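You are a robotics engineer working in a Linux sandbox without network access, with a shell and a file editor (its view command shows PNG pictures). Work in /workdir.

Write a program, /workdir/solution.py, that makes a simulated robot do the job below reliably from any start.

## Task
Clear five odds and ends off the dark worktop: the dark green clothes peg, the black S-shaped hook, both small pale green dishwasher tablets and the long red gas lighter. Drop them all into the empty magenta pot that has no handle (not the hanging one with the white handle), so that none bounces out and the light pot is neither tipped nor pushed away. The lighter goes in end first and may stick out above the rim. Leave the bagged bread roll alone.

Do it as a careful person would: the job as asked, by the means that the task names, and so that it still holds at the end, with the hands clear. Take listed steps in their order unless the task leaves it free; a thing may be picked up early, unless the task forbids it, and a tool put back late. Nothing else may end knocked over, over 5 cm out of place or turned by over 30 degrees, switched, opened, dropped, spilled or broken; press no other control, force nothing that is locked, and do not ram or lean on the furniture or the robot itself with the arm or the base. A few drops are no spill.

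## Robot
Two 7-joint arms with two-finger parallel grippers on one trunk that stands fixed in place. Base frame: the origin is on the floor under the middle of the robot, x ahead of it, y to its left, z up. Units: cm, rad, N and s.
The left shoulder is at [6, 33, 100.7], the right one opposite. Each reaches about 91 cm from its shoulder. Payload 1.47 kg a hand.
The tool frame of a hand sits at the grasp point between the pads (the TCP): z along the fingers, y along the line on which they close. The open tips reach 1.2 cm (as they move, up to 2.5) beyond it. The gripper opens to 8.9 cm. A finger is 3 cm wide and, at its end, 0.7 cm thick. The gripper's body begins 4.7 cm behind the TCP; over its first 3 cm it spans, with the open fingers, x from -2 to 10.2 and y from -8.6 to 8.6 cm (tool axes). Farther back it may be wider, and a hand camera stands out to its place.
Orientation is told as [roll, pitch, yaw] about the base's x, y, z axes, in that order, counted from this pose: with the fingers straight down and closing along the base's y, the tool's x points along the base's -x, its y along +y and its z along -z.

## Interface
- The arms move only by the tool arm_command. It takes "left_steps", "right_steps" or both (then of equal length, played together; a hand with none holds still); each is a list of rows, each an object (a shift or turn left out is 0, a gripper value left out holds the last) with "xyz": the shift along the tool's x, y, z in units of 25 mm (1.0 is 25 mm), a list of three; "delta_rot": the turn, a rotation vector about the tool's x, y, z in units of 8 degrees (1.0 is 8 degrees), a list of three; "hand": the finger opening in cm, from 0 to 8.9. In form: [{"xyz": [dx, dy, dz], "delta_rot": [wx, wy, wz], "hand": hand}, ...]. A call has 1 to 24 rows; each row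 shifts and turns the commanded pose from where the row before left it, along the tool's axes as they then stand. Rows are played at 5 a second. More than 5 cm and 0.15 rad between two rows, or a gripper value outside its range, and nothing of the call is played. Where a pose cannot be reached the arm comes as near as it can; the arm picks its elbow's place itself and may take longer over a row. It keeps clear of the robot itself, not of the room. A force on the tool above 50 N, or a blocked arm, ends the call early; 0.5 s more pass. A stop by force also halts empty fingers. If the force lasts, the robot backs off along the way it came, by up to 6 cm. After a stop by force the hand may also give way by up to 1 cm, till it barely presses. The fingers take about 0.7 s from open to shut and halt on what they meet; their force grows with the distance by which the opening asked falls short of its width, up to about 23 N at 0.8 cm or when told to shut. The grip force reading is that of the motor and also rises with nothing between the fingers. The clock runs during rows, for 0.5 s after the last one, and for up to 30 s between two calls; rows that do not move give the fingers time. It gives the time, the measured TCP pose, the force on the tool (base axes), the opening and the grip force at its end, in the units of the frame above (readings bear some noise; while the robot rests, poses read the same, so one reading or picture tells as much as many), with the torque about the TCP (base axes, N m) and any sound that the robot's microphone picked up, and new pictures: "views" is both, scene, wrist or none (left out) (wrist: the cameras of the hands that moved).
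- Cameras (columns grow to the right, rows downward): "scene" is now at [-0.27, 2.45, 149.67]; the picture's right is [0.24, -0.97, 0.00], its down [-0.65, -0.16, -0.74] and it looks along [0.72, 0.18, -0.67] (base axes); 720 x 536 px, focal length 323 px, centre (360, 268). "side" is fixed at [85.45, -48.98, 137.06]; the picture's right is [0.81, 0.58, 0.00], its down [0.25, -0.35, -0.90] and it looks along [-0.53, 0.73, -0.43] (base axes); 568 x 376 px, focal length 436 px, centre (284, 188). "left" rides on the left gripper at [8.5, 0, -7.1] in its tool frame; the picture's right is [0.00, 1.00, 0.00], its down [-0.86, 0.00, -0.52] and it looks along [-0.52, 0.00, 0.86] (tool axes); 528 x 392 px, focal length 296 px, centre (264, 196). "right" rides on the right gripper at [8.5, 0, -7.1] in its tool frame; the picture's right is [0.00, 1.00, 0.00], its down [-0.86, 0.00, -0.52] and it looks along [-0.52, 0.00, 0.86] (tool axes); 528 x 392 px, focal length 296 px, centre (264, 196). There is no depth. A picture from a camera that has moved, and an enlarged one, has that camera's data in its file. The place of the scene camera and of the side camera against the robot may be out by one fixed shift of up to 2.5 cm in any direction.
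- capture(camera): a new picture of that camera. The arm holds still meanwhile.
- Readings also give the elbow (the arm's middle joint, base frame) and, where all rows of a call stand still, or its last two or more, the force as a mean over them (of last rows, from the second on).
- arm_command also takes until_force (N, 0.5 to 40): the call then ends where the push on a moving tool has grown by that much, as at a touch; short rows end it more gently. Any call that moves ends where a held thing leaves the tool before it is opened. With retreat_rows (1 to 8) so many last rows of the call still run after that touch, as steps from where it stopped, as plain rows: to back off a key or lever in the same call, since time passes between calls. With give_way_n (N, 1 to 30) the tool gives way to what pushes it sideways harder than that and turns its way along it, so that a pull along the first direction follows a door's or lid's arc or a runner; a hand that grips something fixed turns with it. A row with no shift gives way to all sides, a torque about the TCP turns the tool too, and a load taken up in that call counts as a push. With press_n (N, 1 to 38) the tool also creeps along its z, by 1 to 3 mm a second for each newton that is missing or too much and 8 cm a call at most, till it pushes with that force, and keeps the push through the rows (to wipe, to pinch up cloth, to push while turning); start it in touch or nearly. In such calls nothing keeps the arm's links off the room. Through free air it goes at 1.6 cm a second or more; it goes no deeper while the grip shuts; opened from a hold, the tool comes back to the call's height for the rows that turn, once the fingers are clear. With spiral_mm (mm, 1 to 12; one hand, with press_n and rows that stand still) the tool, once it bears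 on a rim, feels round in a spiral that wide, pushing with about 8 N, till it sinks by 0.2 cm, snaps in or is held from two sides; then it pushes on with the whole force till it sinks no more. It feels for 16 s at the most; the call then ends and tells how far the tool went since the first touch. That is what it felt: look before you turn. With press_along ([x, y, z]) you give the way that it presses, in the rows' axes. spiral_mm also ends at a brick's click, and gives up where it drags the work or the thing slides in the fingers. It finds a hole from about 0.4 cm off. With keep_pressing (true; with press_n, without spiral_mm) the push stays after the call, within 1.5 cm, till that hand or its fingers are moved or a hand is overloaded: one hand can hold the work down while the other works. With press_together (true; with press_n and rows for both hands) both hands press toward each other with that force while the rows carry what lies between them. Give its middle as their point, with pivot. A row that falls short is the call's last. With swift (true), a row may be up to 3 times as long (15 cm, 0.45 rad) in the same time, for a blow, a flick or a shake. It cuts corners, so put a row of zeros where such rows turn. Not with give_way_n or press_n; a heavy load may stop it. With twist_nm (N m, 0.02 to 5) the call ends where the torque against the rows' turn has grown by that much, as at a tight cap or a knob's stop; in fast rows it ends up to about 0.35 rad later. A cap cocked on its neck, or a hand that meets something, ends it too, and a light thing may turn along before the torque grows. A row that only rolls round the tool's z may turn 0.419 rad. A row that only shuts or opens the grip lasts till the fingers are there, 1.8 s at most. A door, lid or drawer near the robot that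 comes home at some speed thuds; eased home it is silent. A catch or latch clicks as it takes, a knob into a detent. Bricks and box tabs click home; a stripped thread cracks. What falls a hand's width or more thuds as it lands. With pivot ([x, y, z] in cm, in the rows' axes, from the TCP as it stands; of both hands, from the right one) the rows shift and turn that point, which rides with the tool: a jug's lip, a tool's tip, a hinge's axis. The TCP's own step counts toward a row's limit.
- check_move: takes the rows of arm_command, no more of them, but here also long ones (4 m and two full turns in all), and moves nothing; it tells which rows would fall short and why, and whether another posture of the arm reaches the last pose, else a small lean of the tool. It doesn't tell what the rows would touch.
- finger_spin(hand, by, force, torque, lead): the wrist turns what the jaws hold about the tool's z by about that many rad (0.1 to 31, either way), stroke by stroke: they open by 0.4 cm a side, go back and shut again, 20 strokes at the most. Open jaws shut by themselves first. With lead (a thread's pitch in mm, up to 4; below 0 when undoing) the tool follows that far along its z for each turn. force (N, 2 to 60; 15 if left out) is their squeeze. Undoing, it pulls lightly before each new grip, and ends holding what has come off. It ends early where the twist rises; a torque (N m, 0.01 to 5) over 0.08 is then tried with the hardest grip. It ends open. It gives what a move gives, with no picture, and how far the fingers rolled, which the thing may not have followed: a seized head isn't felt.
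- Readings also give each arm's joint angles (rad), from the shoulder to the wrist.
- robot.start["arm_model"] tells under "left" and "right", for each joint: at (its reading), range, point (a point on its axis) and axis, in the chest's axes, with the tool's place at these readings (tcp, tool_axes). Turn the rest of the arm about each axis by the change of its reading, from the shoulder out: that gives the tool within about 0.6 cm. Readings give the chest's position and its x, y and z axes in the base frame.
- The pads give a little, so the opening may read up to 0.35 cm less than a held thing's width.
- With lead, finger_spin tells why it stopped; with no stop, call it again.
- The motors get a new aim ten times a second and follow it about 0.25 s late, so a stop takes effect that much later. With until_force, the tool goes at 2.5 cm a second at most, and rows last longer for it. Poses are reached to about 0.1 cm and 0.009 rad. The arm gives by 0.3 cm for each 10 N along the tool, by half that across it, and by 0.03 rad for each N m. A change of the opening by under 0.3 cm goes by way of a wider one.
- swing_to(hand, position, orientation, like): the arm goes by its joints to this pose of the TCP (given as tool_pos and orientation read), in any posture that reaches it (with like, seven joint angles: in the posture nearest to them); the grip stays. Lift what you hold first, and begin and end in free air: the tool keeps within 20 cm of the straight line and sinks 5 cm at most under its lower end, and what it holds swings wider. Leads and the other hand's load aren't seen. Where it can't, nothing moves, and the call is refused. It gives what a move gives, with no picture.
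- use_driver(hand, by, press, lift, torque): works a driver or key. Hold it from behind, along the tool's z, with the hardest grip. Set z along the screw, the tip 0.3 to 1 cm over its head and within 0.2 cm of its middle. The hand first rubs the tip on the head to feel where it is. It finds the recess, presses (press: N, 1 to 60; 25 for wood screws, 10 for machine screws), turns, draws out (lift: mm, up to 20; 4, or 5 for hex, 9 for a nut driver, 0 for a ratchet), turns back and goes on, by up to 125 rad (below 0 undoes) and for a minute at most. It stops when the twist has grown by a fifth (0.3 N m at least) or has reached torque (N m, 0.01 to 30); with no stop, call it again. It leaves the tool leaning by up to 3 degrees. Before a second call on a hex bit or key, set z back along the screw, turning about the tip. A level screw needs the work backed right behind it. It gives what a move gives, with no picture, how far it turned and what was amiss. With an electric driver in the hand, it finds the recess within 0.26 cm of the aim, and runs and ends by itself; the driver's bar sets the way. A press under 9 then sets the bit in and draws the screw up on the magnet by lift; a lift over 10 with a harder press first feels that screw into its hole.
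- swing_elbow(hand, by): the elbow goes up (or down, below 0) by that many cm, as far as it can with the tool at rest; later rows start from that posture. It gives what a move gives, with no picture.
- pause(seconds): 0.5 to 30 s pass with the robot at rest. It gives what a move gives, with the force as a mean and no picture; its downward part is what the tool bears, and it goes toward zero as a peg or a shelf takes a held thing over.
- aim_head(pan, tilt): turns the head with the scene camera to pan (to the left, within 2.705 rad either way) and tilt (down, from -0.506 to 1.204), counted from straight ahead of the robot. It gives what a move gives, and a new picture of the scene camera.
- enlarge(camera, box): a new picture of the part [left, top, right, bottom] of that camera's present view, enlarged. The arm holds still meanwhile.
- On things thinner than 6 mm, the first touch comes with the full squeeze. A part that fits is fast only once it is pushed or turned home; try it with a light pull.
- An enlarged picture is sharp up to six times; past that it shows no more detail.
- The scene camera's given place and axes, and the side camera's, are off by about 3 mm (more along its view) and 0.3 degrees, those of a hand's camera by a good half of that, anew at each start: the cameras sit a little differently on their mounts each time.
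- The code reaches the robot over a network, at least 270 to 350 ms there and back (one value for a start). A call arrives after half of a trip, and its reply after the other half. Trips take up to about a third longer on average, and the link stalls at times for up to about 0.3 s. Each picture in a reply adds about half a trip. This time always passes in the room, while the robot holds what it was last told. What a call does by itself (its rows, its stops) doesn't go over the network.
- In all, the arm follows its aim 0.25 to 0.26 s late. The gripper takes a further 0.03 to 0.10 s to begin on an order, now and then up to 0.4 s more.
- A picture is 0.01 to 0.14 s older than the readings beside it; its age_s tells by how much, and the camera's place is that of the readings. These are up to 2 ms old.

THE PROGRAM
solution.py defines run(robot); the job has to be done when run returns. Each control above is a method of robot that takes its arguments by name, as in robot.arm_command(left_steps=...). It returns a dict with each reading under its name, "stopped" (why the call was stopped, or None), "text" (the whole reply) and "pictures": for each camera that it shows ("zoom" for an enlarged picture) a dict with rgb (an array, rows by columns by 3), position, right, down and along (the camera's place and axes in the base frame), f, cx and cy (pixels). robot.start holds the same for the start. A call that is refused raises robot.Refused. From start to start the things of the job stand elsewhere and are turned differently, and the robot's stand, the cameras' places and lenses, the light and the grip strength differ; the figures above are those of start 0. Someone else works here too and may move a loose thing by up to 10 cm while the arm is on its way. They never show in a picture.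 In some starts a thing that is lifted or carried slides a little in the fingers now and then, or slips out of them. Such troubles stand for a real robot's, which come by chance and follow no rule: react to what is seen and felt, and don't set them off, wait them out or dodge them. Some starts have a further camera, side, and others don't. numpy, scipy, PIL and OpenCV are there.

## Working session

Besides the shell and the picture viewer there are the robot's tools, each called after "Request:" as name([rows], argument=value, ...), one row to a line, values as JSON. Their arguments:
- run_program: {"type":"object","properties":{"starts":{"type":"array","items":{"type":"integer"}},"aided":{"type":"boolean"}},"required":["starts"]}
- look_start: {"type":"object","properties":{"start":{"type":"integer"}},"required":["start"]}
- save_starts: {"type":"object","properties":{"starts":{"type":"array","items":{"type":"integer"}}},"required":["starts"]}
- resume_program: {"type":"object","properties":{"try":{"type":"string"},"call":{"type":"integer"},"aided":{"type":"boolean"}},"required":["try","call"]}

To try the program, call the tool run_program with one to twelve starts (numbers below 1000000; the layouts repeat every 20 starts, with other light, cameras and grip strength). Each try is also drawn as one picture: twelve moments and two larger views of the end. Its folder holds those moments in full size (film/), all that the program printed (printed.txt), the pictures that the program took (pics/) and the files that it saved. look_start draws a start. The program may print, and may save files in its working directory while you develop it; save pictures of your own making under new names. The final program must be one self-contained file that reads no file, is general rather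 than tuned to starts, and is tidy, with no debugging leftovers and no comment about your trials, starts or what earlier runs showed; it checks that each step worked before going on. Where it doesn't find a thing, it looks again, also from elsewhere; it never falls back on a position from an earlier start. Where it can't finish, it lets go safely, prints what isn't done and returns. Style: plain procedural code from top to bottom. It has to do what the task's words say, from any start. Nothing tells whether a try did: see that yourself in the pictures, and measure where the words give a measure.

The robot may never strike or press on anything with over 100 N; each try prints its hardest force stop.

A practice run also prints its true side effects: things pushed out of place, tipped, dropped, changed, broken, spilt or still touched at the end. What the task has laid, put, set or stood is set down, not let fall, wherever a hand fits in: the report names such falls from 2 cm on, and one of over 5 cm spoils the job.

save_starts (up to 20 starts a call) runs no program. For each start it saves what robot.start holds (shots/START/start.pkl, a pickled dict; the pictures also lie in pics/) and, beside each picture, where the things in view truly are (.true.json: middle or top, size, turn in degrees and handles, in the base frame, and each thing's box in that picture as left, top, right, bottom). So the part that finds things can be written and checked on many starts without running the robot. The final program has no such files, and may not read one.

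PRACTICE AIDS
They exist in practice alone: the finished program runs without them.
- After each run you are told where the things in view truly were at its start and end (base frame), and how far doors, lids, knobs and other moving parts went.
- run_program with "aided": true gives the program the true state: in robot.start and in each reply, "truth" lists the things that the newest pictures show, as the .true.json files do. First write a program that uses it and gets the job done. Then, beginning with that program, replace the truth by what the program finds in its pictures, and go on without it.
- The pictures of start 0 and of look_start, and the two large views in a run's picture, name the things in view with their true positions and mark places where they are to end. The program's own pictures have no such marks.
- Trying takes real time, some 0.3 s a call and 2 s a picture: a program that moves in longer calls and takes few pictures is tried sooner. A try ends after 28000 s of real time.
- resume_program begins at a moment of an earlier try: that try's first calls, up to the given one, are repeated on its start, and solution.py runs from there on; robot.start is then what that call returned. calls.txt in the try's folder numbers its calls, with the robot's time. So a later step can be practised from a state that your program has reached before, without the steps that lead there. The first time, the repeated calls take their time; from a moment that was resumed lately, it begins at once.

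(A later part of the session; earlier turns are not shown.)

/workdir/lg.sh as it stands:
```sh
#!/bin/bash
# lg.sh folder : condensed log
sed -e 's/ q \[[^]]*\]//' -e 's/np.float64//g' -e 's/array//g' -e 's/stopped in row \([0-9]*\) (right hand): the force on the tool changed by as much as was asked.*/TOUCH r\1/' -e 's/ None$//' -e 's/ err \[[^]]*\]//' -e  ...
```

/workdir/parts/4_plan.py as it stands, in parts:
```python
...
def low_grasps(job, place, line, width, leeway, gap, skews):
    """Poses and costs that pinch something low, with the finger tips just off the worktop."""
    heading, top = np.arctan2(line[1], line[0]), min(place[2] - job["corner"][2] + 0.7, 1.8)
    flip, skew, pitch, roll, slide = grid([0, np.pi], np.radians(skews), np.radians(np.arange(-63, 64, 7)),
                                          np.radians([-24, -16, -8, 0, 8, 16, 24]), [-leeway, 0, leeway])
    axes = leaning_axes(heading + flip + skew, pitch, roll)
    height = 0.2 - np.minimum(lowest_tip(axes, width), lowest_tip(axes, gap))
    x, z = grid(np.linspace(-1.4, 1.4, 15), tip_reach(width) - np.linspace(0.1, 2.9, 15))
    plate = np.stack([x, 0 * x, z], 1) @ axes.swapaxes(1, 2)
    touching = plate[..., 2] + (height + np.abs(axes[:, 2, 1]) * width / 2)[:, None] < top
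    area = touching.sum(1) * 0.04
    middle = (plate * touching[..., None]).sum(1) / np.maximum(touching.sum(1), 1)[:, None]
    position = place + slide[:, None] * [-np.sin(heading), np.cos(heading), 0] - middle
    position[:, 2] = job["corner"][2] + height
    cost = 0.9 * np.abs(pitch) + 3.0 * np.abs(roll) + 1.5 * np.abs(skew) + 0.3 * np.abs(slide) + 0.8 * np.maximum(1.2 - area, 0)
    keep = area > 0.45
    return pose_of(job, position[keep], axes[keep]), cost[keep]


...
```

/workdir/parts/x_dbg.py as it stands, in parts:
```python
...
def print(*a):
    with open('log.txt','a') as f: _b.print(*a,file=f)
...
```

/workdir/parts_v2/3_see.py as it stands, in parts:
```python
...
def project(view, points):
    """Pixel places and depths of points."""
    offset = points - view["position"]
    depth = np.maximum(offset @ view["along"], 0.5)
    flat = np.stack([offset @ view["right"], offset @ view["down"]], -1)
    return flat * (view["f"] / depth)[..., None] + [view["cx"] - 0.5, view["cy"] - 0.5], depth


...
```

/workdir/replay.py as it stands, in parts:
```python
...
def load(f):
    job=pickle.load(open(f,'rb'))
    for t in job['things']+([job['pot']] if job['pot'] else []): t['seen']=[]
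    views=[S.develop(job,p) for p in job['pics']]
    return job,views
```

View /tmp/m.jpg

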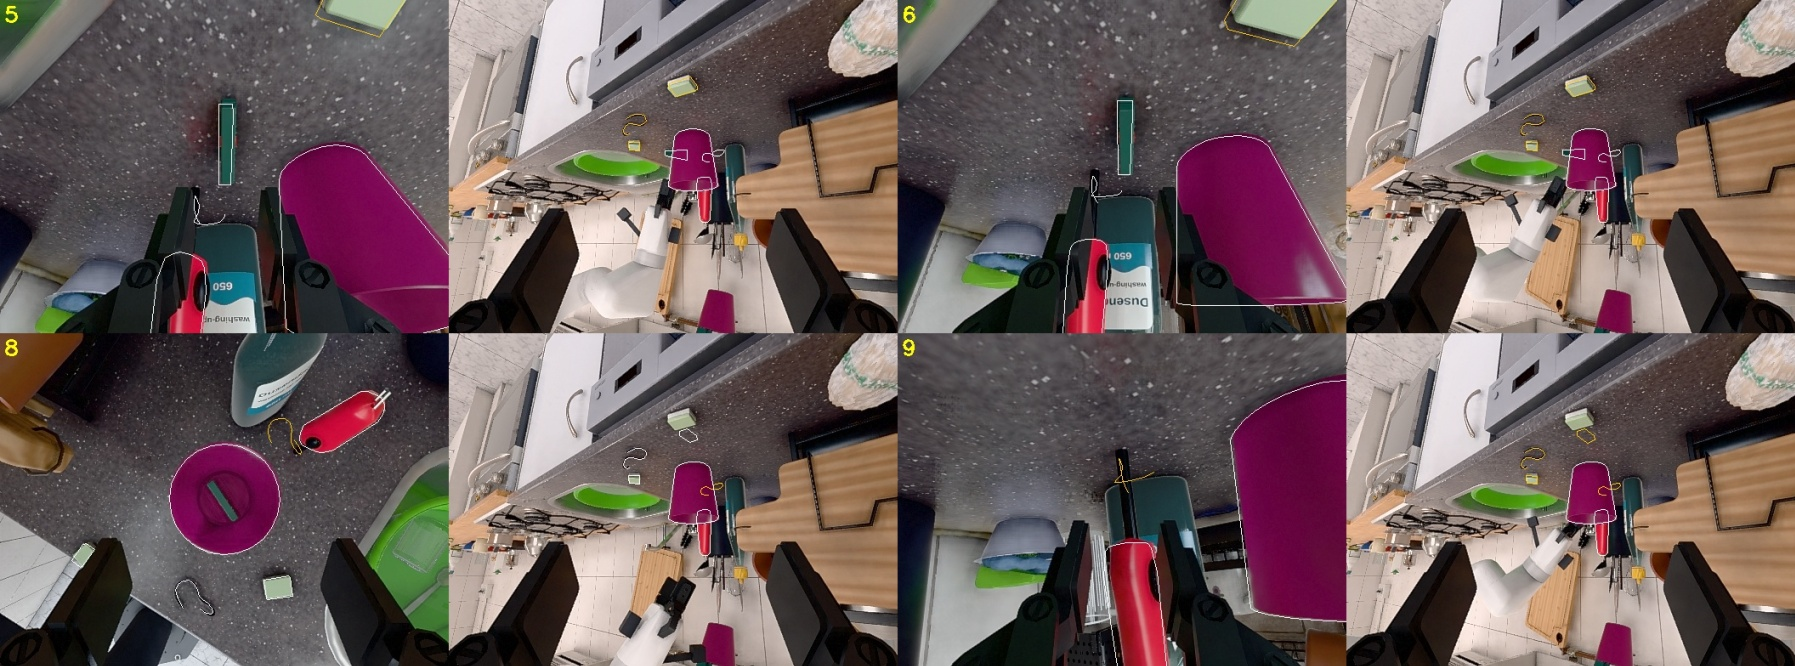

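```bash
cd /workdir && for s in 58 73; do echo "=== $s"; ./lg.sh 013_start$s | grep -vE '^ mv.*\]$|^ gap [1-9]|swing|edges' | cut -c1-230 ; done
```

```text
=== 58
pot [68.82 -4.1 86.38] 0.5235826913095432 corner
pot [69.24 -4.07 86.53] 0.8435039863690573 corner [ 49.52 -15.22 86.53]
 look3 pot [69.23 -4.07 86.53] True 0.85 lig* r0 [64.1 13. ] y31 e0.14 | peg* r0 [52.7 6.2] y-13 e0.29 | hoo* r0 [54.1 0.7] y88 e0.00 | tab* r0 [ 53. -12.] y-159 e0.29
 look4 pot [69.28 -4.15 86.53] True 0.86 lig* r0 [64.5 12.8] y-84 e0.44 | peg* r0 [52.7 6.1] y-14 e0.29 | hoo* r0 [54.1 0.5] y88 e0.00 | tab* r0 [ 53.1 -12.1] y21 e0.34 | tab* r0 [56.8 14.1] y-80 e0.21
 look5 pot [69.3 -4.22 86.49] True 0.81 peg r0 [52.7 6.1] y-14 e0.29 | lig* r0 [64.5 12.8] y96 e0.43 | hoo* r0 [54.1 0.4] y88 e0.00 | tab* r0 [56.7 14.1] y100 e0.36 | tab* r0 [ 53.1 -12.1] y-158 e0.41
== peg [52.73 6.08 86.63] [51.56 6.37 89.24 -3.39 0. -0. ] 3.2 1.2
 look6 pot [69.33 -4.3 86.39] True 0.71 tab r0 [ 53.1 -12.1] y-158 e0.41 | lig* r0 [64.5 12.8] y-83 e0.42 | peg* r0 [52.8 6. ] y-15 e0.40 | hoo* r0 [54.3 0.2] y88 e0.00 | tab* r0 [56.8 14. ] y-80 e0.46
 at hover (True, (0.12)) (([51.61, 6.28, 89.24, -3.4 , 0. , -0. ]), (3.2), (1.34))
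 mv t 50.5 [51.64 6.3 89. -3.4 0. 0. ] gap 3.18 F [-0.2, -0.5, -0.4] TOUCH r11
 higher -0.01 86.52
 gap 0 1.2 28.0 [0.1, 0.9, 0.5]
 look7 pot [69.23 -4.33 86.39] True 0.89 tab r0 [ 53.1 -12.1] y-158 e0.41 | lig* r0 [64.5 12.8] y-83 e0.42 | hoo* r0 [54.3 0.2] y88 e0.00 | tab* r0 [56.8 14. ] y-80 e0.46
 over pot True (([69.66, -3.62, 96.03, -5.41, 0.19, -0.16]), (1.13))
 look8 pot [69.18 -4.3 86.37] True 0.83 lig* r0 [64.5 12.8] y96 e0.44 | hoo* r0 [54.1 0.4] y88 e0.00 | tab* r0 [56.8 14. ] y100 e0.45 | tab* r0 [ 53. -12.2] y21 e0.45
 change 8.37 ['peg']
== hook [54.07 0.44 86.52] [54.19 -2.46 89.22 -1.6 0. -0. ] 2.5 1.93
 look9 pot [69.11 -4.31 86.32] True 0.85 lig r0 [64.5 12.8] y96 e0.44 | tab r0 [56.8 14. ] y100 e0.45 | hoo* r0 [54. 0.8] y88 e0.00 | tab* r0 [ 53. -12.2] y-158 e0.49
 at hover (True, (0.36)) (([54.16, -2.1 , 89.22, -1.59, 0. , -0. ]), (2.5), (1.93))
 mv t 105.5 [54.13 -2.12 89.03 -1.6 -0.01 -0. ] gap 2.57 F [-0.5, 0.2, 0.7] TOUCH r11
 higher -0.0 86.52
 gap 0 0.44 25.7 [0.3, 0.0, 1.1]
 look10 pot [69.15 -4.22 86.31] True 0.76 lig r0 [64.5 12.8] y96 e0.44 | tab r0 [56.8 14. ] y100 e0.45 | tab* r0 [ 53. -12.2] y-158 e0.49
 over pot True (([69.96, -4.5 , 97.53, -0.52, -0.37, -0.63]), (1.16))
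 look11 pot [69.15 -4.24 86.31] True 0.76 lig* r0 [64.4 12.8] y-79 e0.40 | tab* r0 [56.8 14. ] y100 e0.44 | tab* r0 [ 52.9 -12.3] y22 e0.44
 change 6.0525 ['peg', 'hook']
== tablet [56.78 14.04 86.55] [56.63 14.01 89.38 0.18 0.02 -0.12] 4.6 2.15
 look12 pot [69.14 -4.27 86.32] True 0.75 tab r0 [ 52.9 -12.3] y22 e0.44 | lig* r0 [64.4 12.8] y-82 e0.56 | tab* r0 [56.7 14.1] y-78 e0.66
 at hover (True, (0.1)) (([56.52, 14.03, 89.38, 0.2 , 0.02, -0.12]), (4.6), (2.15))
 mv t 156.7 [56.46 14.01 89.01 0.2 0.02 -0.12] gap 4.55 F [0.1, -0.4, 0.0] TOUCH r12
 higher 0.0 86.52
 gap 0 2.59 28.0 [0.7, 0.8, 0.2]
 look13 pot [69.03 -4.24 86.36] True 0.84 tab r0 [ 52.9 -12.3] y22 e0.44 | lig* r0 [64.4 12.8] y-82 e0.56
 over pot True (([68.6 , -4.16, 97.27, -0.17, -0.04, -0.24]), (1.26))
 look14 pot [69.04 -4.23 86.36] True 0.88 lig* r0 [64.4 12.8] y99 e0.54 | tab* r0 [ 52.8 -12.3] y-157 e0.46
 change 13.0275 ['peg', 'hook', 'tablet']
== tablet [ 52.81 -12.28 86.33] [ 52.81 -12.28 89.21 -1.18 0. -0. ] 4.6 2.1
 look15 pot [69.07 -4.2 86.34] True 0.95 lig* r0 [64.4 12.8] y-84 e0.51 | tab* r0 [ 52.8 -12.2] y21 e0.53
 at hover (True, (0.08)) (([ 52.83, -12.2 , 89.21, -1.19, 0. , -0. ]), (4.6), (2.1))
 mv t 206.0 [ 52.77 -12.21 88.86 -1.18 0. -0. ] gap 4.57 F [-0.1, -0.9, 0.7] TOUCH r11
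 higher 0.01 86.53
 gap 0 2.6 28.2 [0.2, 0.4, 0.2]
 look16 pot [69.08 -4.19 86.34] True 0.95 lig* r0 [64.4 12.8] y-84 e0.51
 over pot True (([68.57, -4.07, 97.16, -0.17, -0.04, -0.24]), (1.15))
 look17 pot [69.09 -4.21 86.33] True 0.95 lig* r0 [64.4 12.8] y-82 e0.44
 change 5.7375 ['peg', 'hook', 'tablet', 'tablet']
== lighter [64.38 12.8 86.55] [ 64.28 12.19 102.55 -1.75 0.86 -0.15] 5.5 0.97
 look18 pot [69.06 -4.23 86.32] True 0.91 lig* r0 [64.4 12.8] y99 e0.31
 at hover (True, (0.02)) (([ 64.27, 12.22, 102.55, -1.75, 0.86, -0.15]), 5.5, (0.95))
 look19 pot [69.21 -4.31 86.26] True 0.76 lig* r0 [64.4 12.8] y-81 e0.27
 gap 0 2.2 28.3 [0.3, 0.0, -0.4]
 held 0.39 [-0.58 0.73 -0.18] [ 0.07 -0.09 0.99]
 look20 pot [69.19 -4.34 86.27] True 0.78 
 over pot True (([ 69.93, -3.26, 102.85, -1.83, 0.85, -0.24]), (2.93))
 mv t 263.0 [ 70. -3.37 105.28 -1.83 0.84 -0.24] gap 2.2 F [-0.2, 0.1, 0.8] TOUCH r13
 spot [0.45 2.55 0.3 ] height 2.4302173559347153
 held 0.1 [-0.01 -0.71 0.25] [0.05 0.04 1. ]
 look21 pot [68.99 -4.29 86.27] True 0.89 
 over pot True (([ 67.99, -2.99, 102.62, -1.84, 0.84, -0.22]), (2.46))
 mv t 273.1 [ 68.01 -2.97 107.73 -1.83 0.84 -0.22] gap 2.2 F [0.5, 0.4, -0.6] TOUCH r4
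 spot [-1.65 1.95 0.3 ] height 5.1103452560498255
 held 0.23 [-0.3 -0.11 0.06] [ 0.07 -0.02 1. ]
 look22 pot [68.98 -4.21 86.32] True 0.76 
 over pot True (([ 67.42, -6.84, 102.59, -1.83, 0.88, -0.24]), (2.51))
 mv t 283.6 [ 67.34 -6.93 106.61 -1.83 0.88 -0.24] gap 2.07 F [-0.1, -0.1, 0.3] TOUCH r7
 spot [-2.1 -1.5 0.3] height 4.016810598343042
 held 0.28 [-0.85 -0.81 0.12] [0.03 0.1 0.99]
 look23 pot [68.95 -4.07 86.35] True 0.75 
 over pot True (([ 68.82, -6.7 , 102.55, -1.76, 0.88, -0.33]), (2.88))
 mv t 295.2 [ 68.9 -6.7 104.74 -1.76 0.88 -0.33] gap 2.07 F [1.2, 0.0, -0.3] TOUCH r14
 spot [ 0.45 -2.55 0.3 ] height 2.185146795546828
 in pot? 0.4 [[3.4832572003207645, 1.0952493512430759, 1.0994759678604566], [-6.308611571361901, -4.13077951510558, 17.616676948844983]]
 look24 pot [69.37 -4.38 86.3 ] True 0.99 lig* rNone [72.9 -3.3] y-49 e0.40
 change 15.6375 ['peg', 'hook', 'tablet', 'tablet', 'lighter']
=== 73
pot [64.51 -2.24 86.03] 0.400337607572084 corner
pot [64.31 -2.05 86.19] 0.5735302950618254 corner [ 49.21 -15.2 86.19]
 look3 pot [64.32 -2.06 86.18] True 0.54 lig* r0 [74.1 -9.1] y64 e0.85 | peg* r0 [ 62.5 -11.5] y144 e0.28 | hoo* r0 [53.9 0.6] y89 e0.00 | tab* r0 [58.2 7.7] y-51 e0.23 | tab* r0 [ 55.1 -12.9] y-166 e0.21
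 look4 pot [64.33 -2.09 86.18] True 0.59 lig* r0 [74.1 -9.1] y63 e0.59 | peg* r0 [ 62.5 -11.5] y144 e0.27 | hoo* r0 [53.9 0.6] y88 e0.00 | tab* r0 [58.2 7.7] y-52 e0.22 | tab* r0 [ 55.1 -13. ] y14 e0.39
== peg [ 62.47 -11.46 86.15] [ 62.71 -11.71 89.27 -3.94 0.26 0.25] 3.2 1.4
 look5 pot [64.37 -2.13 86.19] True 0.59 lig r0 [74.1 -9.1] y63 e0.59 | tab r0 [58.2 7.7] y-52 e0.22 | peg* r0 [ 62.5 -11.4] y143 e0.31 | hoo* r0 [53.3 -0.4] y111 e0.00 | tab* r0 [ 55.1 -12.9] y16 e0.54
 at hover (True, (0.06)) (([ 62.72, -11.67, 89.27, -3.95, 0.26, 0.25]), (3.2), (1.38))
 mv t 48.0 [ 62.72 -11.54 89.36 -3.95 0.26 0.26] gap 3.15 F [-0.3, 0.4, 0.1] TOUCH r10
 higher 0.32 86.52
 gap 0 1.22 27.7 [-0.4, -0.3, 0.2]
 look6 pot [64.4 -2.16 86.2 ] True 0.56 lig r0 [74.1 -9.1] y63 e0.59 | tab r0 [58.2 7.7] y-52 e0.22 | hoo* r0 [53.3 -0.4] y111 e0.00 | tab* r0 [ 55.1 -12.9] y16 e0.54
 over pot True (([64.33, -2.03, 96.46, -5.06, 0.11, -0.04]), (1.45))
 look7 pot [64.39 -2.15 86.21] True 0.53 lig* r0 [74.1 -9.1] y63 e0.52 | hoo* r0 [53.9 0.5] y89 e0.00 | tab* r0 [58.2 7.6] y126 e0.28 | tab* r0 [ 55.1 -12.9] y15 e0.50
 change 7.875 ['peg']
== hook [53.89 0.51 86.49] [53.88 -2.86 89.58 -1.93 0.46 -0.17] 3.2 1.89
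 look8 pot [64.36 -2.14 86.16] True 0.63 lig r0 [74.1 -9.1] y63 e0.52 | tab r0 [58.2 7.6] y126 e0.28 | tab r0 [ 55.1 -12.9] y15 e0.50 | hoo* r0 [53.9 0.4] y89 e0.00
 at hover (True, (0.08)) (([53.89, -2.95, 89.58, -1.93, 0.46, -0.17]), (3.2), (1.89))
 mv t 98.8 [53.89 -3. 89.4 -1.92 0.46 -0.17] gap 3.16 F [0.2, 0.1, 0.9] TOUCH r11
 higher 0.03 86.52
 gap 0 0.32 25.5 [0.4, 0.8, 0.6]
 look9 pot [64.33 -2.15 86.11] True 0.64 lig r0 [74.1 -9.1] y63 e0.52 | tab r0 [58.2 7.6] y126 e0.28 | tab r0 [ 55.1 -12.9] y15 e0.50
 over pot True (([65.14, -1.29, 97.83, -0.52, -0.18, -0.32]), (1.44))
 look10 pot [64.34 -2.15 86.11] True 0.65 lig* r0 [74.1 -9.2] y-116 e0.42 | tab* r0 [58.2 7.6] y126 e0.29 | tab* r0 [ 55.1 -12.9] y15 e0.49
 change 13.2075 ['peg', 'hook']
== tablet [58.22 7.62 86.3 ] [58.22 7.62 89.15 -0.93 0. -0. ] 5.6 2.19
 look11 pot [64.35 -2.14 86.13] True 0.58 lig r0 [74.1 -9.2] y-116 e0.42 | tab* r0 [58.2 7.5] y127 e0.32 | tab* r0 [ 55.1 -12.9] y17 e0.65
 at hover (True, (0.08)) (([58.24, 7.55, 89.15, -0.92, 0. , -0. ]), (5.6), (2.19))
 mv t 147.0 [58.36 7.45 88.69 -0.92 -0. -0.01] gap 5.56 F [-0.5, -0.2, 0.1] TOUCH r11
 higher -0.02 86.5
 gap 0 3.61 27.7 [0.3, 0.0, 0.1]
 look12 pot [64.37 -2.12 86.14] True 0.51 lig r0 [74.1 -9.2] y-116 e0.42 | tab* r0 [ 55.1 -12.9] y17 e0.65
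 over pot True (([64.22, -2.3 , 96.91, -1.92, 0.11, -0.04]), (0.97))
 look13 pot [64.36 -2.12 86.14] True 0.51 lig* r0 [74.1 -9.2] y-114 e0.42 | tab* r0 [ 55.1 -12.9] y17 e0.64
 change 17.8875 ['peg', 'hook', 'tablet']
== tablet [ 55.12 -12.94 86.54] [ 55.12 -12.94 89.19 -1.27 0. -0. ] 4.6 2.1
 look14 pot [64.5 -2.34 85.86] True 1.22 lig* r0 [74.1 -9.2] y65 e0.43 | tab* r0 [ 55.1 -13. ] y15 e0.53
 at hover (True, (0.04)) (([ 55.12, -12.98, 89.19, -1.3 , 0. , -0. ]), (4.6), (2.1))
 mv t 194.6 [ 55.17 -12.93 88.85 -1.29 0. 0. ] gap 4.62 F [-0.5, 0.8, 0.4] TOUCH r12
 higher 0.01 86.51
 gap 0 2.58 27.6 [-1.0, -0.2, 0.9]
 look15 pot [64.4 -2.19 86.05] True 0.95 lig* r0 [74.1 -9.2] y65 e0.43
 over pot True (([64.2 , -2.21, 96.72, -0.17, -0.02, -0.12]), (1.35))
 look16 pot [64.38 -2.16 86.05] True 0.78 lig* r0 [74.1 -9.2] y65 e0.40
 change 6.6375 ['peg', 'hook', 'tablet', 'tablet']
== lighter [74.14 -9.19 85.84] [ 73.86 -9.68 101.84 -2.09 0.68 -0.39] 5.5 3.0
 look17 pot [64.35 -2.11 86.17] True 0.58 lig* r0 [74. -9.1] y-121 e0.50
 at hover (True, (0.18)) (([ 73.73, -9.54, 102.03, -2.09, 0.68, -0.39]), 5.5, (3.0))
 look18 pot [64.31 -2.07 86.15] True 0.52 lig* r0 [73.9 -9. ] y59 e0.47
 gap 0 2.08 27.6 [-0.8, -0.1, 0.2]
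 held 0.12 [-0.07 -1.58 0.21] [0.04 0.08 1. ]
 look19 pot [64.28 -2.02 86.12] True 0.53 
 over pot True (([ 61.81, -3.67, 102.14, -2.9 , 0.25, -0.79]), (2.13))
 mv t 251.0 [ 61.87 -3.84 105.91 -2.91 0.25 -0.79] gap 2.06 F [0.0, 1.0, 0.2] TOUCH r8
 spot [-1.35 -2.1 0.3 ] height 3.7702354317268316
 held 0.06 [ 0.05 -0.09 0.04] [-0.13 -0.08 0.99]
 look20 pot [64.31 -2.06 86.1 ] True 0.68 
 over pot True (([ 61.07, -4.61, 101.81, -2.38, 0.73, -0.64]), (2.01))
 mv t 263.4 [ 61.03 -4.63 105.64 -2.38 0.72 -0.64] gap 2.06 F [0.0, 0.8, -0.2] TOUCH r8
 spot [-0.6 -0.75 0.3 ] height 3.8347229475409677
 held 0.16 [-0.17 0.08 0.12] [-0.04 0.01 1. ]
 look21 pot [64.44 -2.14 85.95] True 0.62 
 over pot True (([ 65.67, -1.87, 101.79, -2.64, 0.45, -0.71]), (2.3))
 mv t 275.1 [ 65.57 -1.74 106.2 -2.64 0.46 -0.71] gap 2.06 F [-0.7, 0.5, 0.5] TOUCH r6
 spot [2.55 0.15 0.3 ] height 4.410779535850438
 held 0.04 [-0.06 -0.27 0.08] [0.1 0.19 0.98]
 look22 pot [64.45 -2.15 85.99] True 0.67 
 over pot True (([ 65.28, 1.03, 101.66, -2.63, 0.33, -0.58]), (1.53))
 mv t 286.1 [ 65.27 1.05 106.18 -2.63 0.34 -0.57] gap 2.06 F [0.3, -0.2, 0.5] TOUCH r6
 spot [0. 0.9 0.3] height 4.516540034420686
 held 0.05 [0.11 0.02 0.02] [0.02 0.05 1. ]
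 look23 pot [64.45 -2.21 85.94] True 0.63 
 over pot True (([ 61.8 , -2.73, 101.78, -2.66, 0.45, -0.65]), (2.18))
 mv t 297.4 [ 61.8 -2.61 105.95 -2.66 0.44 -0.65] gap 2.06 F [-0.4, -0.3, 0.8] TOUCH r7
 spot [-2.4 -0.9 0.3] height 4.16769745370118
LET GO
 look24 pot [64.41 -2.15 86.03] True 0.57 lig* r0 [74.2 -8.8] y-118 e0.62
 change 2.2275 ['peg', 'hook', 'tablet', 'tablet']
== lighter [74.21 -8.78 86.09] [ 73.92 -9.27 102.09 -2.09 0.68 -0.39] 5.5 3.0
 look25 pot [64.34 -2.09 86.12] True 0.53 lig* r0 [74.1 -8.7] y-123 e0.85
 at hover (True, (0.09)) (([ 73.86, -9.2 , 102.14, -2.09, 0.68, -0.39]), 5.5, (3.0))
 look26 pot [64.3 -2.06 86.17] True 0.5 lig* r0 [74.1 -8.7] y-120 e0.92
 gap 0 2.07 27.6 [-1.0, 0.6, -0.8]
 held 0.09 [ 0.06 -0.06 0.06] [0.05 0.01 1. ]
 look27 pot [64.28 -2.01 86.14] True 0.49 
 over pot True (([ 63.51, -4.61, 102.24, -2.38, 0.56, -0.5 ]), (2.08))
 mv t 348.4 [ 63.5 -4.43 102.41 -2.38 0.56 -0.5 ] gap 2.07 F [0.5, 0.1, 1.0] TOUCH r20
 spot [-1.35 -2.1 0.3 ] height 0.17415830114640585
 in pot? 0.39 [[-2.6863220208841625, -2.500180460652185, 0.8959841517181104], [5.593388145418302, 3.895879240819199, 17.82367802469564]]
 look28 pot [64.31 -2.1 86.14] True 0.56 lig* rNone [61.6 -4.6] y176 e0.39
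 change 10.5525 ['peg', 'hook', 'tablet', 'tablet', 'lighter']
```

```bash
cd /workdir && grep -c "at hover (True" runs/01[0-3]*/log.txt | awk -F: '{s+=$2} END {print s}'; grep "at hover (False\|at hover None" runs/01[0-3]*/log.txt | cut -c1-200; cat replay.py; cat show.py; ls runs/013_start54 | head -30; cat runs/013_start54/printed.txt | tail -20
```

```text
141
runs/012_start48/log.txt:  at hover (False, np.float64(0.0)) (array([61.84, -6.25, 89.56, -1.15, -0.67, -0.3 ]), 4.6, np.float64(0.47))
runs/013_start54/log.txt:  at hover (False, np.float64(0.0)) (array([73.59, -1.36, 89.71, -5.37,  0.65, -0.36]), np.float64(3.2), np.float64(0.31))
runs/013_start57/log.txt:  at hover None None
runs/013_start66/log.txt:  at hover (False, np.float64(0.0)) (array([69.14, 14.71, 89.67,  0.08,  0.06, -0.73]), np.float64(3.2), np.float64(0.79))
import pickle,glob,sys,numpy as np,cv2,importlib.util,os
os.makedirs('/tmp/rp',exist_ok=True)
spec=importlib.util.spec_from_file_location('S','/workdir/solution.py');S=importlib.util.module_from_spec(spec);spec.loader.exec_module(S)
S.print=print
def load(f):
    job=pickle.load(open(f,'rb'))
    for t in job['things']+([job['pot']] if job['pot'] else []): t['seen']=[]
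    views=[S.develop(job,p) for p in job['pics']]
    return job,views
import cv2,numpy as np,sys
# show.py run:idx ... -> /tmp/m.jpg (2 per row)
ims=[]
for a in sys.argv[1:]:
    r,idx=a.split(':')
    for i in idx.split(','):
        ims.append(cv2.imread('runs/%s/look%03d.jpg'%(r,int(i))))
if len(ims)%2: ims.append(0*ims[0])
M=np.vstack([np.hstack(ims[i:i+2]) for i in range(0,len(ims),2)])
cv2.imwrite('/tmp/m.jpg',cv2.resize(M,None,fx=.85,fy=.85,interpolation=cv2.INTER_AREA))
calls.txt
film
film.png
log.txt
look001.pkl
look002.pkl
look003.jpg
look003.pkl
look004.jpg
look004.pkl
look005.jpg
look005.pkl
look006.jpg
look006.pkl
look007.jpg
look007.pkl
look008.jpg
look008.pkl
look009.jpg
look009.pkl
look010.jpg
look010.pkl
look011.jpg
look011.pkl
look012.jpg
look012.pkl
look013.jpg
look013.pkl
look014.jpg
look014.pkl
Not done: still on the worktop: [] not found: ['lighter']
```

```bash
cd /workdir && python3 show.py 013_start73:16,19,20,22,23,24,27,28; grep -n "" runs/013_start73/calls.txt | sed -n '100,175p' | cut -c1-220
```

```text
100:100 208.1 s arm_command
101:101 209.4 s arm_command
102:102 211.5 s arm_command
103:103 217.3 s arm_command
104:104 218.8 s arm_command
105:105 220.2 s arm_command
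106:106 220.6 s capture
107:107 221.2 s capture
108:108 223.9 s arm_command
109:109 226.6 s arm_command
110:110 227.0 s capture
111:111 227.5 s capture
112:112 229.9 s arm_command
113:113 231.3 s arm_command
114:114 232.7 s arm_command
115:115 233.1 s capture
116:116 233.7 s capture
117:117 236.8 s arm_command
118:118 238.4 s arm_command
119:119 240.0 s arm_command
120:120 243.8 s arm_command
121:121 244.2 s capture
122:122 244.8 s capture
123:123 246.4 s arm_command
124:124 248.5 s arm_command
125:125 251.0 s arm_command
126:126 253.1 s arm_command
127:127 256.0 s arm_command
128:128 256.4 s capture
129:129 256.9 s capture
130:130 258.8 s arm_command
131:131 260.9 s arm_command
132:132 263.4 s arm_command
133:133 265.5 s arm_command
134:134 268.0 s arm_command
135:135 268.4 s capture
136:136 268.9 s capture
137:137 271.0 s arm_command
138:138 273.1 s arm_command
139:139 275.1 s arm_command
140:140 277.2 s arm_command
141:141 279.1 s arm_command
142:142 279.4 s capture
143:143 280.0 s capture
144:144 282.0 s arm_command
145:145 284.0 s arm_command
146:146 286.1 s arm_command
147:147 288.2 s arm_command
148:148 290.1 s arm_command
149:149 290.5 s capture
150:150 291.1 s capture
151:151 292.9 s arm_command
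152:152 295.1 s arm_command
153:153 297.4 s arm_command
154:154 299.7 s arm_command
155:155 303.1 s arm_command
156:156 308.2 s arm_command
157:157 309.6 s arm_command
158:158 311.3 s arm_command
159:159 314.2 s arm_command
160:160 315.7 s arm_command
161:161 316.1 s capture
162:162 316.6 s capture
163:163 319.5 s arm_command
164:164 322.2 s arm_command
165:165 322.6 s capture
166:166 323.2 s capture
167:167 325.7 s arm_command
168:168 326.8 s arm_command
169:169 328.2 s arm_command
170:170 328.6 s capture
171:171 329.1 s capture
172:172 332.3 s arm_command
173:173 333.8 s arm_command
174:174 335.2 s arm_command
175:175 339.0 s arm_command
```

View /tmp/m.jpg

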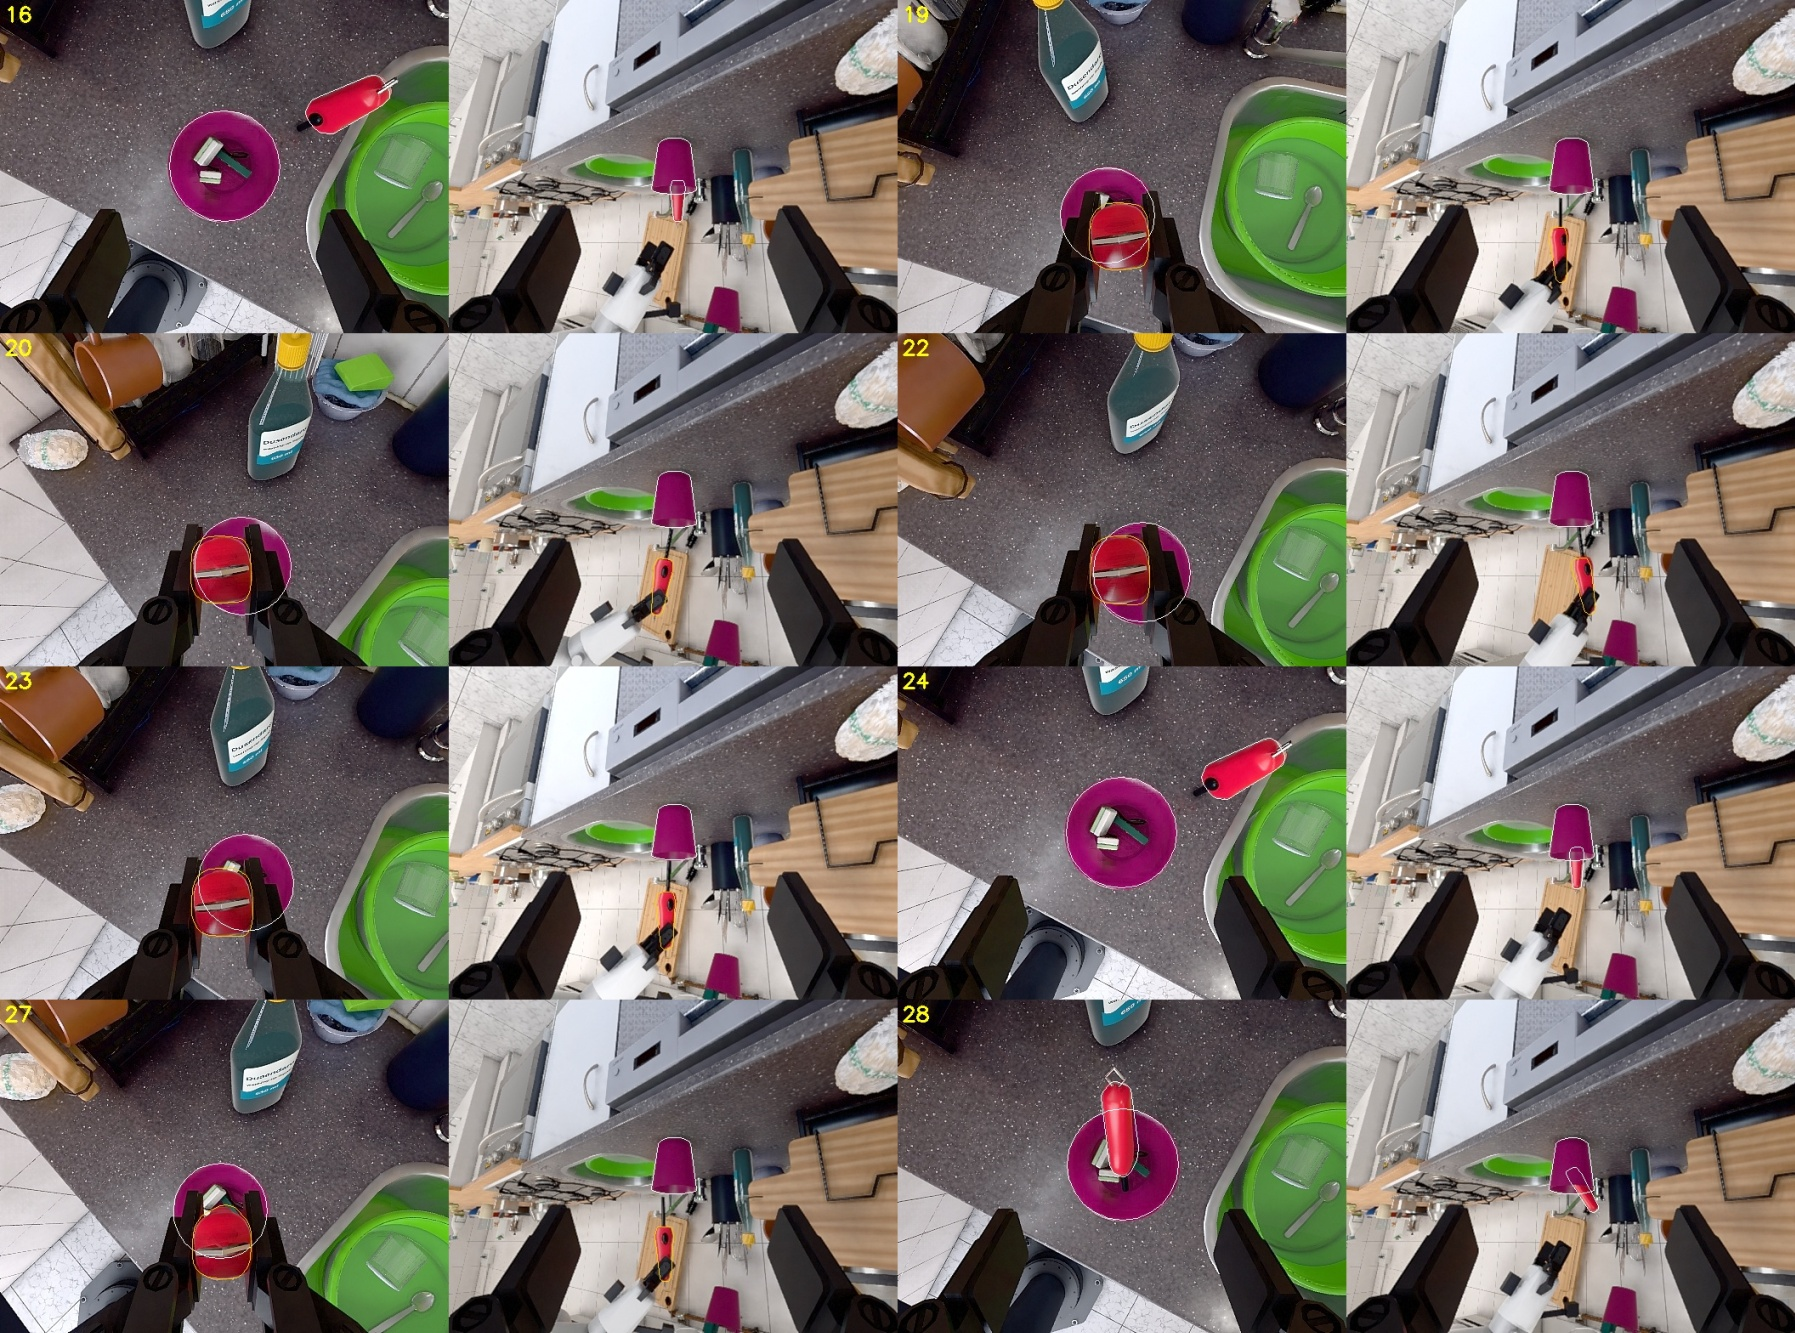

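```bash
cd /workdir && cat > /tmp/t5.py <<'EOF'
import sys; sys.path.insert(0,'/workdir')
from replay import *
ims=[]
for run,idx in (('013_start73',[17,18,19,20,21,22,23,27]),('013_start58',[18,19,20,21,22,23,24,24])):
  for i in idx:
    job,views=load('/workdir/runs/%s/look%03d.pkl'%(run,i))
    v=views[1]
    im=(255*(v['rgb'][:,:,::-1]/255)**.7).astype('u1')
    c=S.project(v,job['pose'][:3]-np.array([0,0,10.]))[0].astype(int)
    x0=int(np.clip(c[0]-55,0,528-110));y0=int(np.clip(c[1]-80,0,392-150))
    cr=cv2.resize(im[y0:y0+150,x0:x0+110],None,fx=2.2,fy=2.2,interpolation=cv2.INTER_CUBIC)[::-1,::-1].copy()
    cv2.putText(cr,run[-2:]+':%d'%i,(5,20),0,.6,(0,255,255),2)
    ims.append(cr)
cv2.imwrite('/tmp/m.jpg',np.vstack([np.hstack(ims[:8]),np.hstack(ims[8:])]))
print(views[1]['position'],views[1]['along'])
EOF
python3 /tmp/t5.py; grep -n "held\|mv t 2[3-9]" runs/013_start73/log.txt | cut -c1-200 | head -24
```

```text
[ 21.04  35.82 109.84] [ 0.72 -0.63 -0.29]
9:  mv t 24.1 [ 61.14  -3.74 111.22  -2.65   0.25  -0.48] err [ 0.24  0.13  0.08 -0.   -0.01  0.  ] gap 8.86 F [0.0, -0.3, 0.2] q [ 0.77  0.12 -0.3   1.7   0.05  0.8  -0.02] None
119:  mv t 231.3 [ 70.9  -14.44 107.68  -2.09   0.68  -0.39] err [-0.12 -0.03 -0.08 -0.01 -0.   -0.01] gap 5.48 F [-0.4, 0.0, -0.4] q [ 0.66  0.4  -0.68  1.53  1.07  1.04 -1.43] None
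120:  mv t 232.7 [ 72.14 -12.3  105.21  -2.09   0.68  -0.39] err [-0.05  0.03  0.03 -0.01 -0.   -0.01] gap 5.48 F [0.5, -0.1, -0.4] q [ 0.65  0.47 -0.65  1.5   1.11  1.01 -1.44] None
122:  mv t 236.8 [ 73.73  -9.54 102.03  -2.09   0.68  -0.39] err [-0.19 -0.16 -0.05 -0.01 -0.01 -0.01] gap 5.48 F [0.1, 0.5, 0.1] q [ 0.64  0.56 -0.6   1.46  1.16  0.96 -1.45] None
124:  mv t 240.0 [ 72.85 -11.07 103.79  -2.09   0.68  -0.39] err [-0.2   0.07 -0.06 -0.01 -0.01 -0.01] gap 2.08 F [-1.1, 0.1, 0.0] q [ 0.64  0.5  -0.62  1.49  1.13  0.98 -1.44] None
125:  mv t 243.8 [ 62.88  -4.69 115.39  -2.89   0.22  -0.72] err [ 0.07 -0.13 -0.12  0.    0.   -0.  ] gap 2.08 F [0.4, 0.4, -0.1] q [ 1.62  0.08 -1.17  1.8  -0.09  0.56  0.29] None
126:   held 0.12 [-0.07 -1.58  0.21] [0.04 0.08 1.  ]
129:  mv t 246.4 [ 61.81  -3.67 115.14  -2.9    0.25  -0.79] err [-0.02  0.03 -0.08 -0.   -0.   -0.  ] gap 2.08 F [0.1, -0.6, -0.8] q [ 1.7  -0.02 -1.19  1.9  -0.37  0.46  0.53] None
130:  mv t 248.5 [ 61.81  -3.67 107.64  -2.9    0.25  -0.79] err [ 0.01  0.1  -0.11 -0.   -0.   -0.  ] gap 2.08 F [0.4, 0.3, -0.9] q [ 1.61  0.11 -1.14  2.06 -0.22  0.23  0.47] None
131:  mv t 251.0 [ 61.87  -3.84 105.91  -2.91   0.25  -0.79] err [0. 0. 0. 0. 0. 0.] gap 2.06 F [0.0, 1.0, 0.2] q [ 1.57  0.13 -1.11  2.09 -0.18  0.18  0.44] stopped in row 8 (right hand): the force o
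133:  mv t 253.1 [ 61.81  -3.67 115.14  -2.9    0.25  -0.79] err [-0.05  0.05 -0.08 -0.   -0.   -0.  ] gap 2.06 F [-0.1, -0.4, -0.4] q [ 1.64 -0.02 -1.13  1.9  -0.36  0.46  0.53] None
134:  mv t 256.0 [ 61.08  -4.58 114.86  -2.38   0.72  -0.64] err [-0.15  0.15 -0.08 -0.   -0.    0.  ] gap 2.06 F [0.4, -0.4, -0.7] q [ 1.94 -0.42 -1.38  2.03 -0.12  0.28 -0.29] None
135:   held 0.06 [ 0.05 -0.09  0.04] [-0.13 -0.08  0.99]
138:  mv t 258.8 [ 61.07  -4.61 114.81  -2.38   0.73  -0.64] err [-0.13  0.2  -0.05 -0.   -0.    0.  ] gap 2.06 F [-0.4, -0.6, -0.7] q [ 1.94 -0.42 -1.38  2.03 -0.12  0.28 -0.29] None
139:  mv t 260.9 [ 61.07  -4.61 107.31  -2.38   0.73  -0.64] err [-0.1   0.06 -0.15 -0.   -0.01 -0.  ] gap 2.06 F [-0.5, -0.2, -0.1] q [ 2.08 -0.45 -1.57  2.17 -0.12  0.08 -0.35] None
140:  mv t 263.4 [ 61.03  -4.63 105.64  -2.38   0.72  -0.64] err [0. 0. 0. 0. 0. 0.] gap 2.06 F [0.0, 0.8, -0.2] q [ 2.12 -0.46 -1.62  2.19 -0.12  0.04 -0.36] stopped in row 8 (right hand): the force 
142:  mv t 265.5 [ 61.07  -4.61 114.81  -2.38   0.73  -0.64] err [-0.08  0.19 -0.1   0.   -0.    0.  ] gap 2.06 F [0.0, 0.6, 0.0] q [ 1.94 -0.42 -1.38  2.03 -0.1   0.28 -0.31] None
143:  mv t 268.0 [ 65.5   -1.92 115.07  -2.64   0.46  -0.7 ] err [ 0.05  0.11 -0.08 -0.   -0.   -0.  ] gap 2.06 F [0.1, 0.1, 0.4] q [ 2.63 -0.24 -2.08  1.76 -0.26  0.42  0.14] None
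144:   held 0.16 [-0.17  0.08  0.12] [-0.04  0.01  1.  ]
147:  mv t 271.0 [ 65.67  -1.87 114.79  -2.64   0.45  -0.71] err [ 0.03  0.14 -0.1   0.    0.   -0.01] gap 2.06 F [-0.3, -0.3, -1.2] q [ 2.65 -0.24 -2.09  1.76 -0.3   0.42  0.16] None
148:  mv t 273.1 [ 65.67  -1.87 107.29  -2.64   0.45  -0.71] err [-0.14  0.09 -0.07  0.    0.   -0.  ] gap 2.06 F [-0.6, 0.3, -0.8] q [ 2.75 -0.28 -2.24  1.91 -0.41  0.22  0.25] None
149:  mv t 275.1 [ 65.57  -1.74 106.2   -2.64   0.46  -0.71] err [0. 0. 0. 0. 0. 0.] gap 2.06 F [-0.7, 0.5, 0.5] q [ 2.78 -0.29 -2.27  1.92 -0.45  0.2   0.28] stopped in row 6 (right hand): the force 
151:  mv t 277.2 [ 65.67  -1.87 114.79  -2.64   0.45  -0.71] err [ 0.01  0.01 -0.08  0.   -0.    0.  ] gap 2.06 F [0.3, -0.1, -1.5] q [ 2.63 -0.25 -2.07  1.76 -0.3   0.43  0.16] None
152:  mv t 279.1 [ 65.31   1.06 114.65  -2.62   0.32  -0.57] err [ 0.05 -0.12 -0.05  0.   -0.    0.  ] gap 2.06 F [-0.4, 0.0, -0.7] q [ 2.9  -0.39 -2.18  1.47 -0.48  0.82  0.27] None
```

View /tmp/m.jpg

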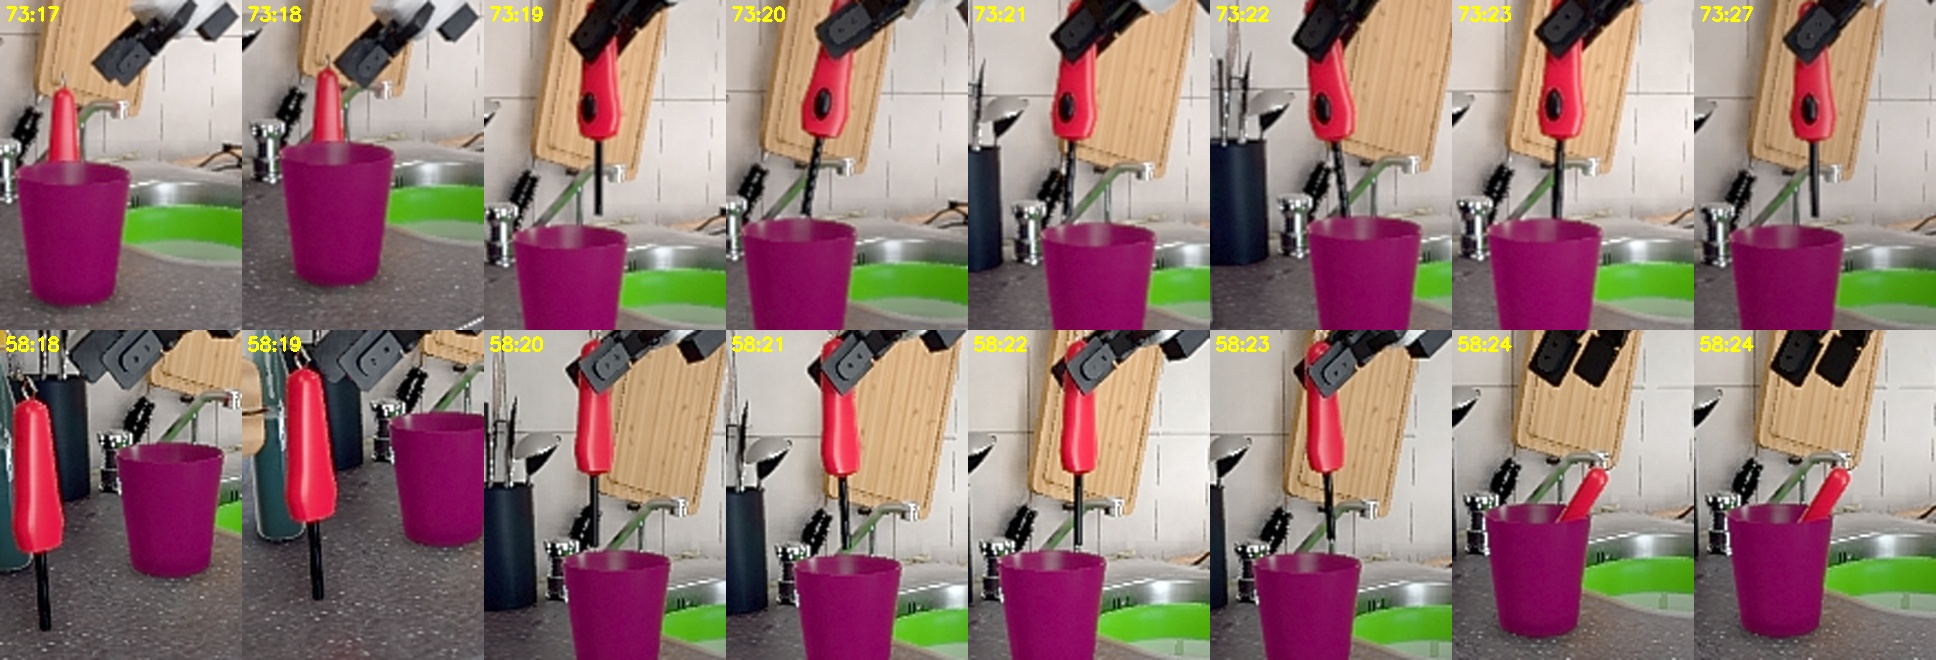

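```bash
cd /workdir && grep -H "  spot" runs/01[0-3]*/log.txt | sed 's/runs\///; s/\/log.txt//' | awk '{printf "%s %s %s %s %s %.2f\n",$1,$3,$4,$5,$6,$NF}' | tr '\n' ';' | fold -w 220; echo; grep -B1 "  spot" runs/013_start73/log.txt | grep -o "stopped.*" | head -3; python3 - <<'EOF'
import sys; sys.path.insert(0,'/workdir')
from replay import *
np.set_printoptions(precision=2,suppress=True,linewidth=200)
job,views=load('/workdir/runs/013_start73/look016.pkl')
v=views[0]
im=(255*(v['rgb'][:,:,::-1]/255)**.7).astype('u1')
c=S.project(v,job['pot']['at'])[0].astype(int)
k=6
cr=cv2.resize(im[c[1]-70:c[1]+70,c[0]-70:c[0]+70],None,fx=k,fy=k,interpolation=cv2.INTER_CUBIC)
for n,s in enumerate([(-1.35,-2.1),(-.6,-.75),(2.55,.15),(0,.9),(-2.4,-.9)]):
  for z,col in ((0.3,(0,255,255)),(4.3,(255,255,0))):
    p=(S.project(v,job['pot']['at']+[*s,z])[0]-c+70.5)*k
    cv2.circle(cr,tuple(p.astype(int)),5,col,-1);cv2.putText(cr,str(n),tuple(p.astype(int)+6),0,.6,col,2)
for d,t in (((3,0,0),'x'),((0,3,0),'y')):
    p=(S.project(v,job['pot']['at']+np.array(d)*2.5+[0,0,.3])[0]-c+70.5)*k
    cv2.putText(cr,t,tuple(p.astype(int)),0,1,(255,255,255),2)
cv2.imwrite('/tmp/m.jpg',cr)
EOF
```

```text
010_start40: [1.95 0.9 0.3 ] 0.09;010_start41: [-0.6 1.65 0.3 ] 0.57;011_start42: [-2.25 -1.2 0.3 ] 0.13;011_start43: [-1.8 1.8 0.3] height 0.09;011_start44: [-2.55 -0.3 0.3 ] 0.13;011_start45: [-2.4 -0.45 0.3 ] 0.53;011
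_start47: [ 2.4 -0.9 0.3] 1.53;011_start47: [0.45 2.55 0.3 ] 1.24;012_start48: [-0.9 -2.4 0.3] height 1.52;012_start48: [ 1.65 -1.95 0.3 1.00;012_start49: [-2.1 1.5 0.3] height 0.35;012_start50: [-1.2 2.25 0.3 ] 0.34;012
_start51: [-2.55 -0.45 0.3 ] 0.37;012_start52: [2.4 0.9 0.3] height 0.06;012_start53: [-2.4 0.9 0.3] height 0.14;013_start55: [ 1.65 -1.95 0.3 0.11;013_start56: [ 0.9 -2.4 0.3] 0.45;013_start57: [-1.65 -1.95 0.3 ] -0.04;
013_start58: [0.45 2.55 0.3 ] 2.43;013_start58: [-1.65 1.95 0.3 ] 5.11;013_start58: [-2.1 -1.5 0.3] height 4.02;013_start58: [ 0.45 -2.55 0.3 2.19;013_start59: [1.8 1.8 0.3] height 0.98;013_start59: [0.45 2.55 0.3 ] 0.49
;013_start66: [-1.95 -1.65 0.3 ] 0.07;013_start73: [-1.35 -2.1 0.3 ] 3.77;013_start73: [-0.6 -0.75 0.3 ] 3.83;013_start73: [2.55 0.15 0.3 ] 4.41;013_start73: [0. 0.9 0.3] height 4.52;013_start73: [-2.4 -0.9 0.3] height 4
.17;013_start73: [-1.35 -2.1 0.3 ] 0.17;
stopped in row 8 (right hand): the force on the tool changed by as much as was asked; the commanded pose now lies on the row's line, as far along as the tool got
stopped in row 8 (right hand): the force on the tool changed by as much as was asked; the commanded pose now lies on the row's line, as far along as the tool got
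stopped in row 6 (right hand): the force on the tool changed by as much as was asked; the commanded pose now lies on the row's line, as far along as the tool got
```

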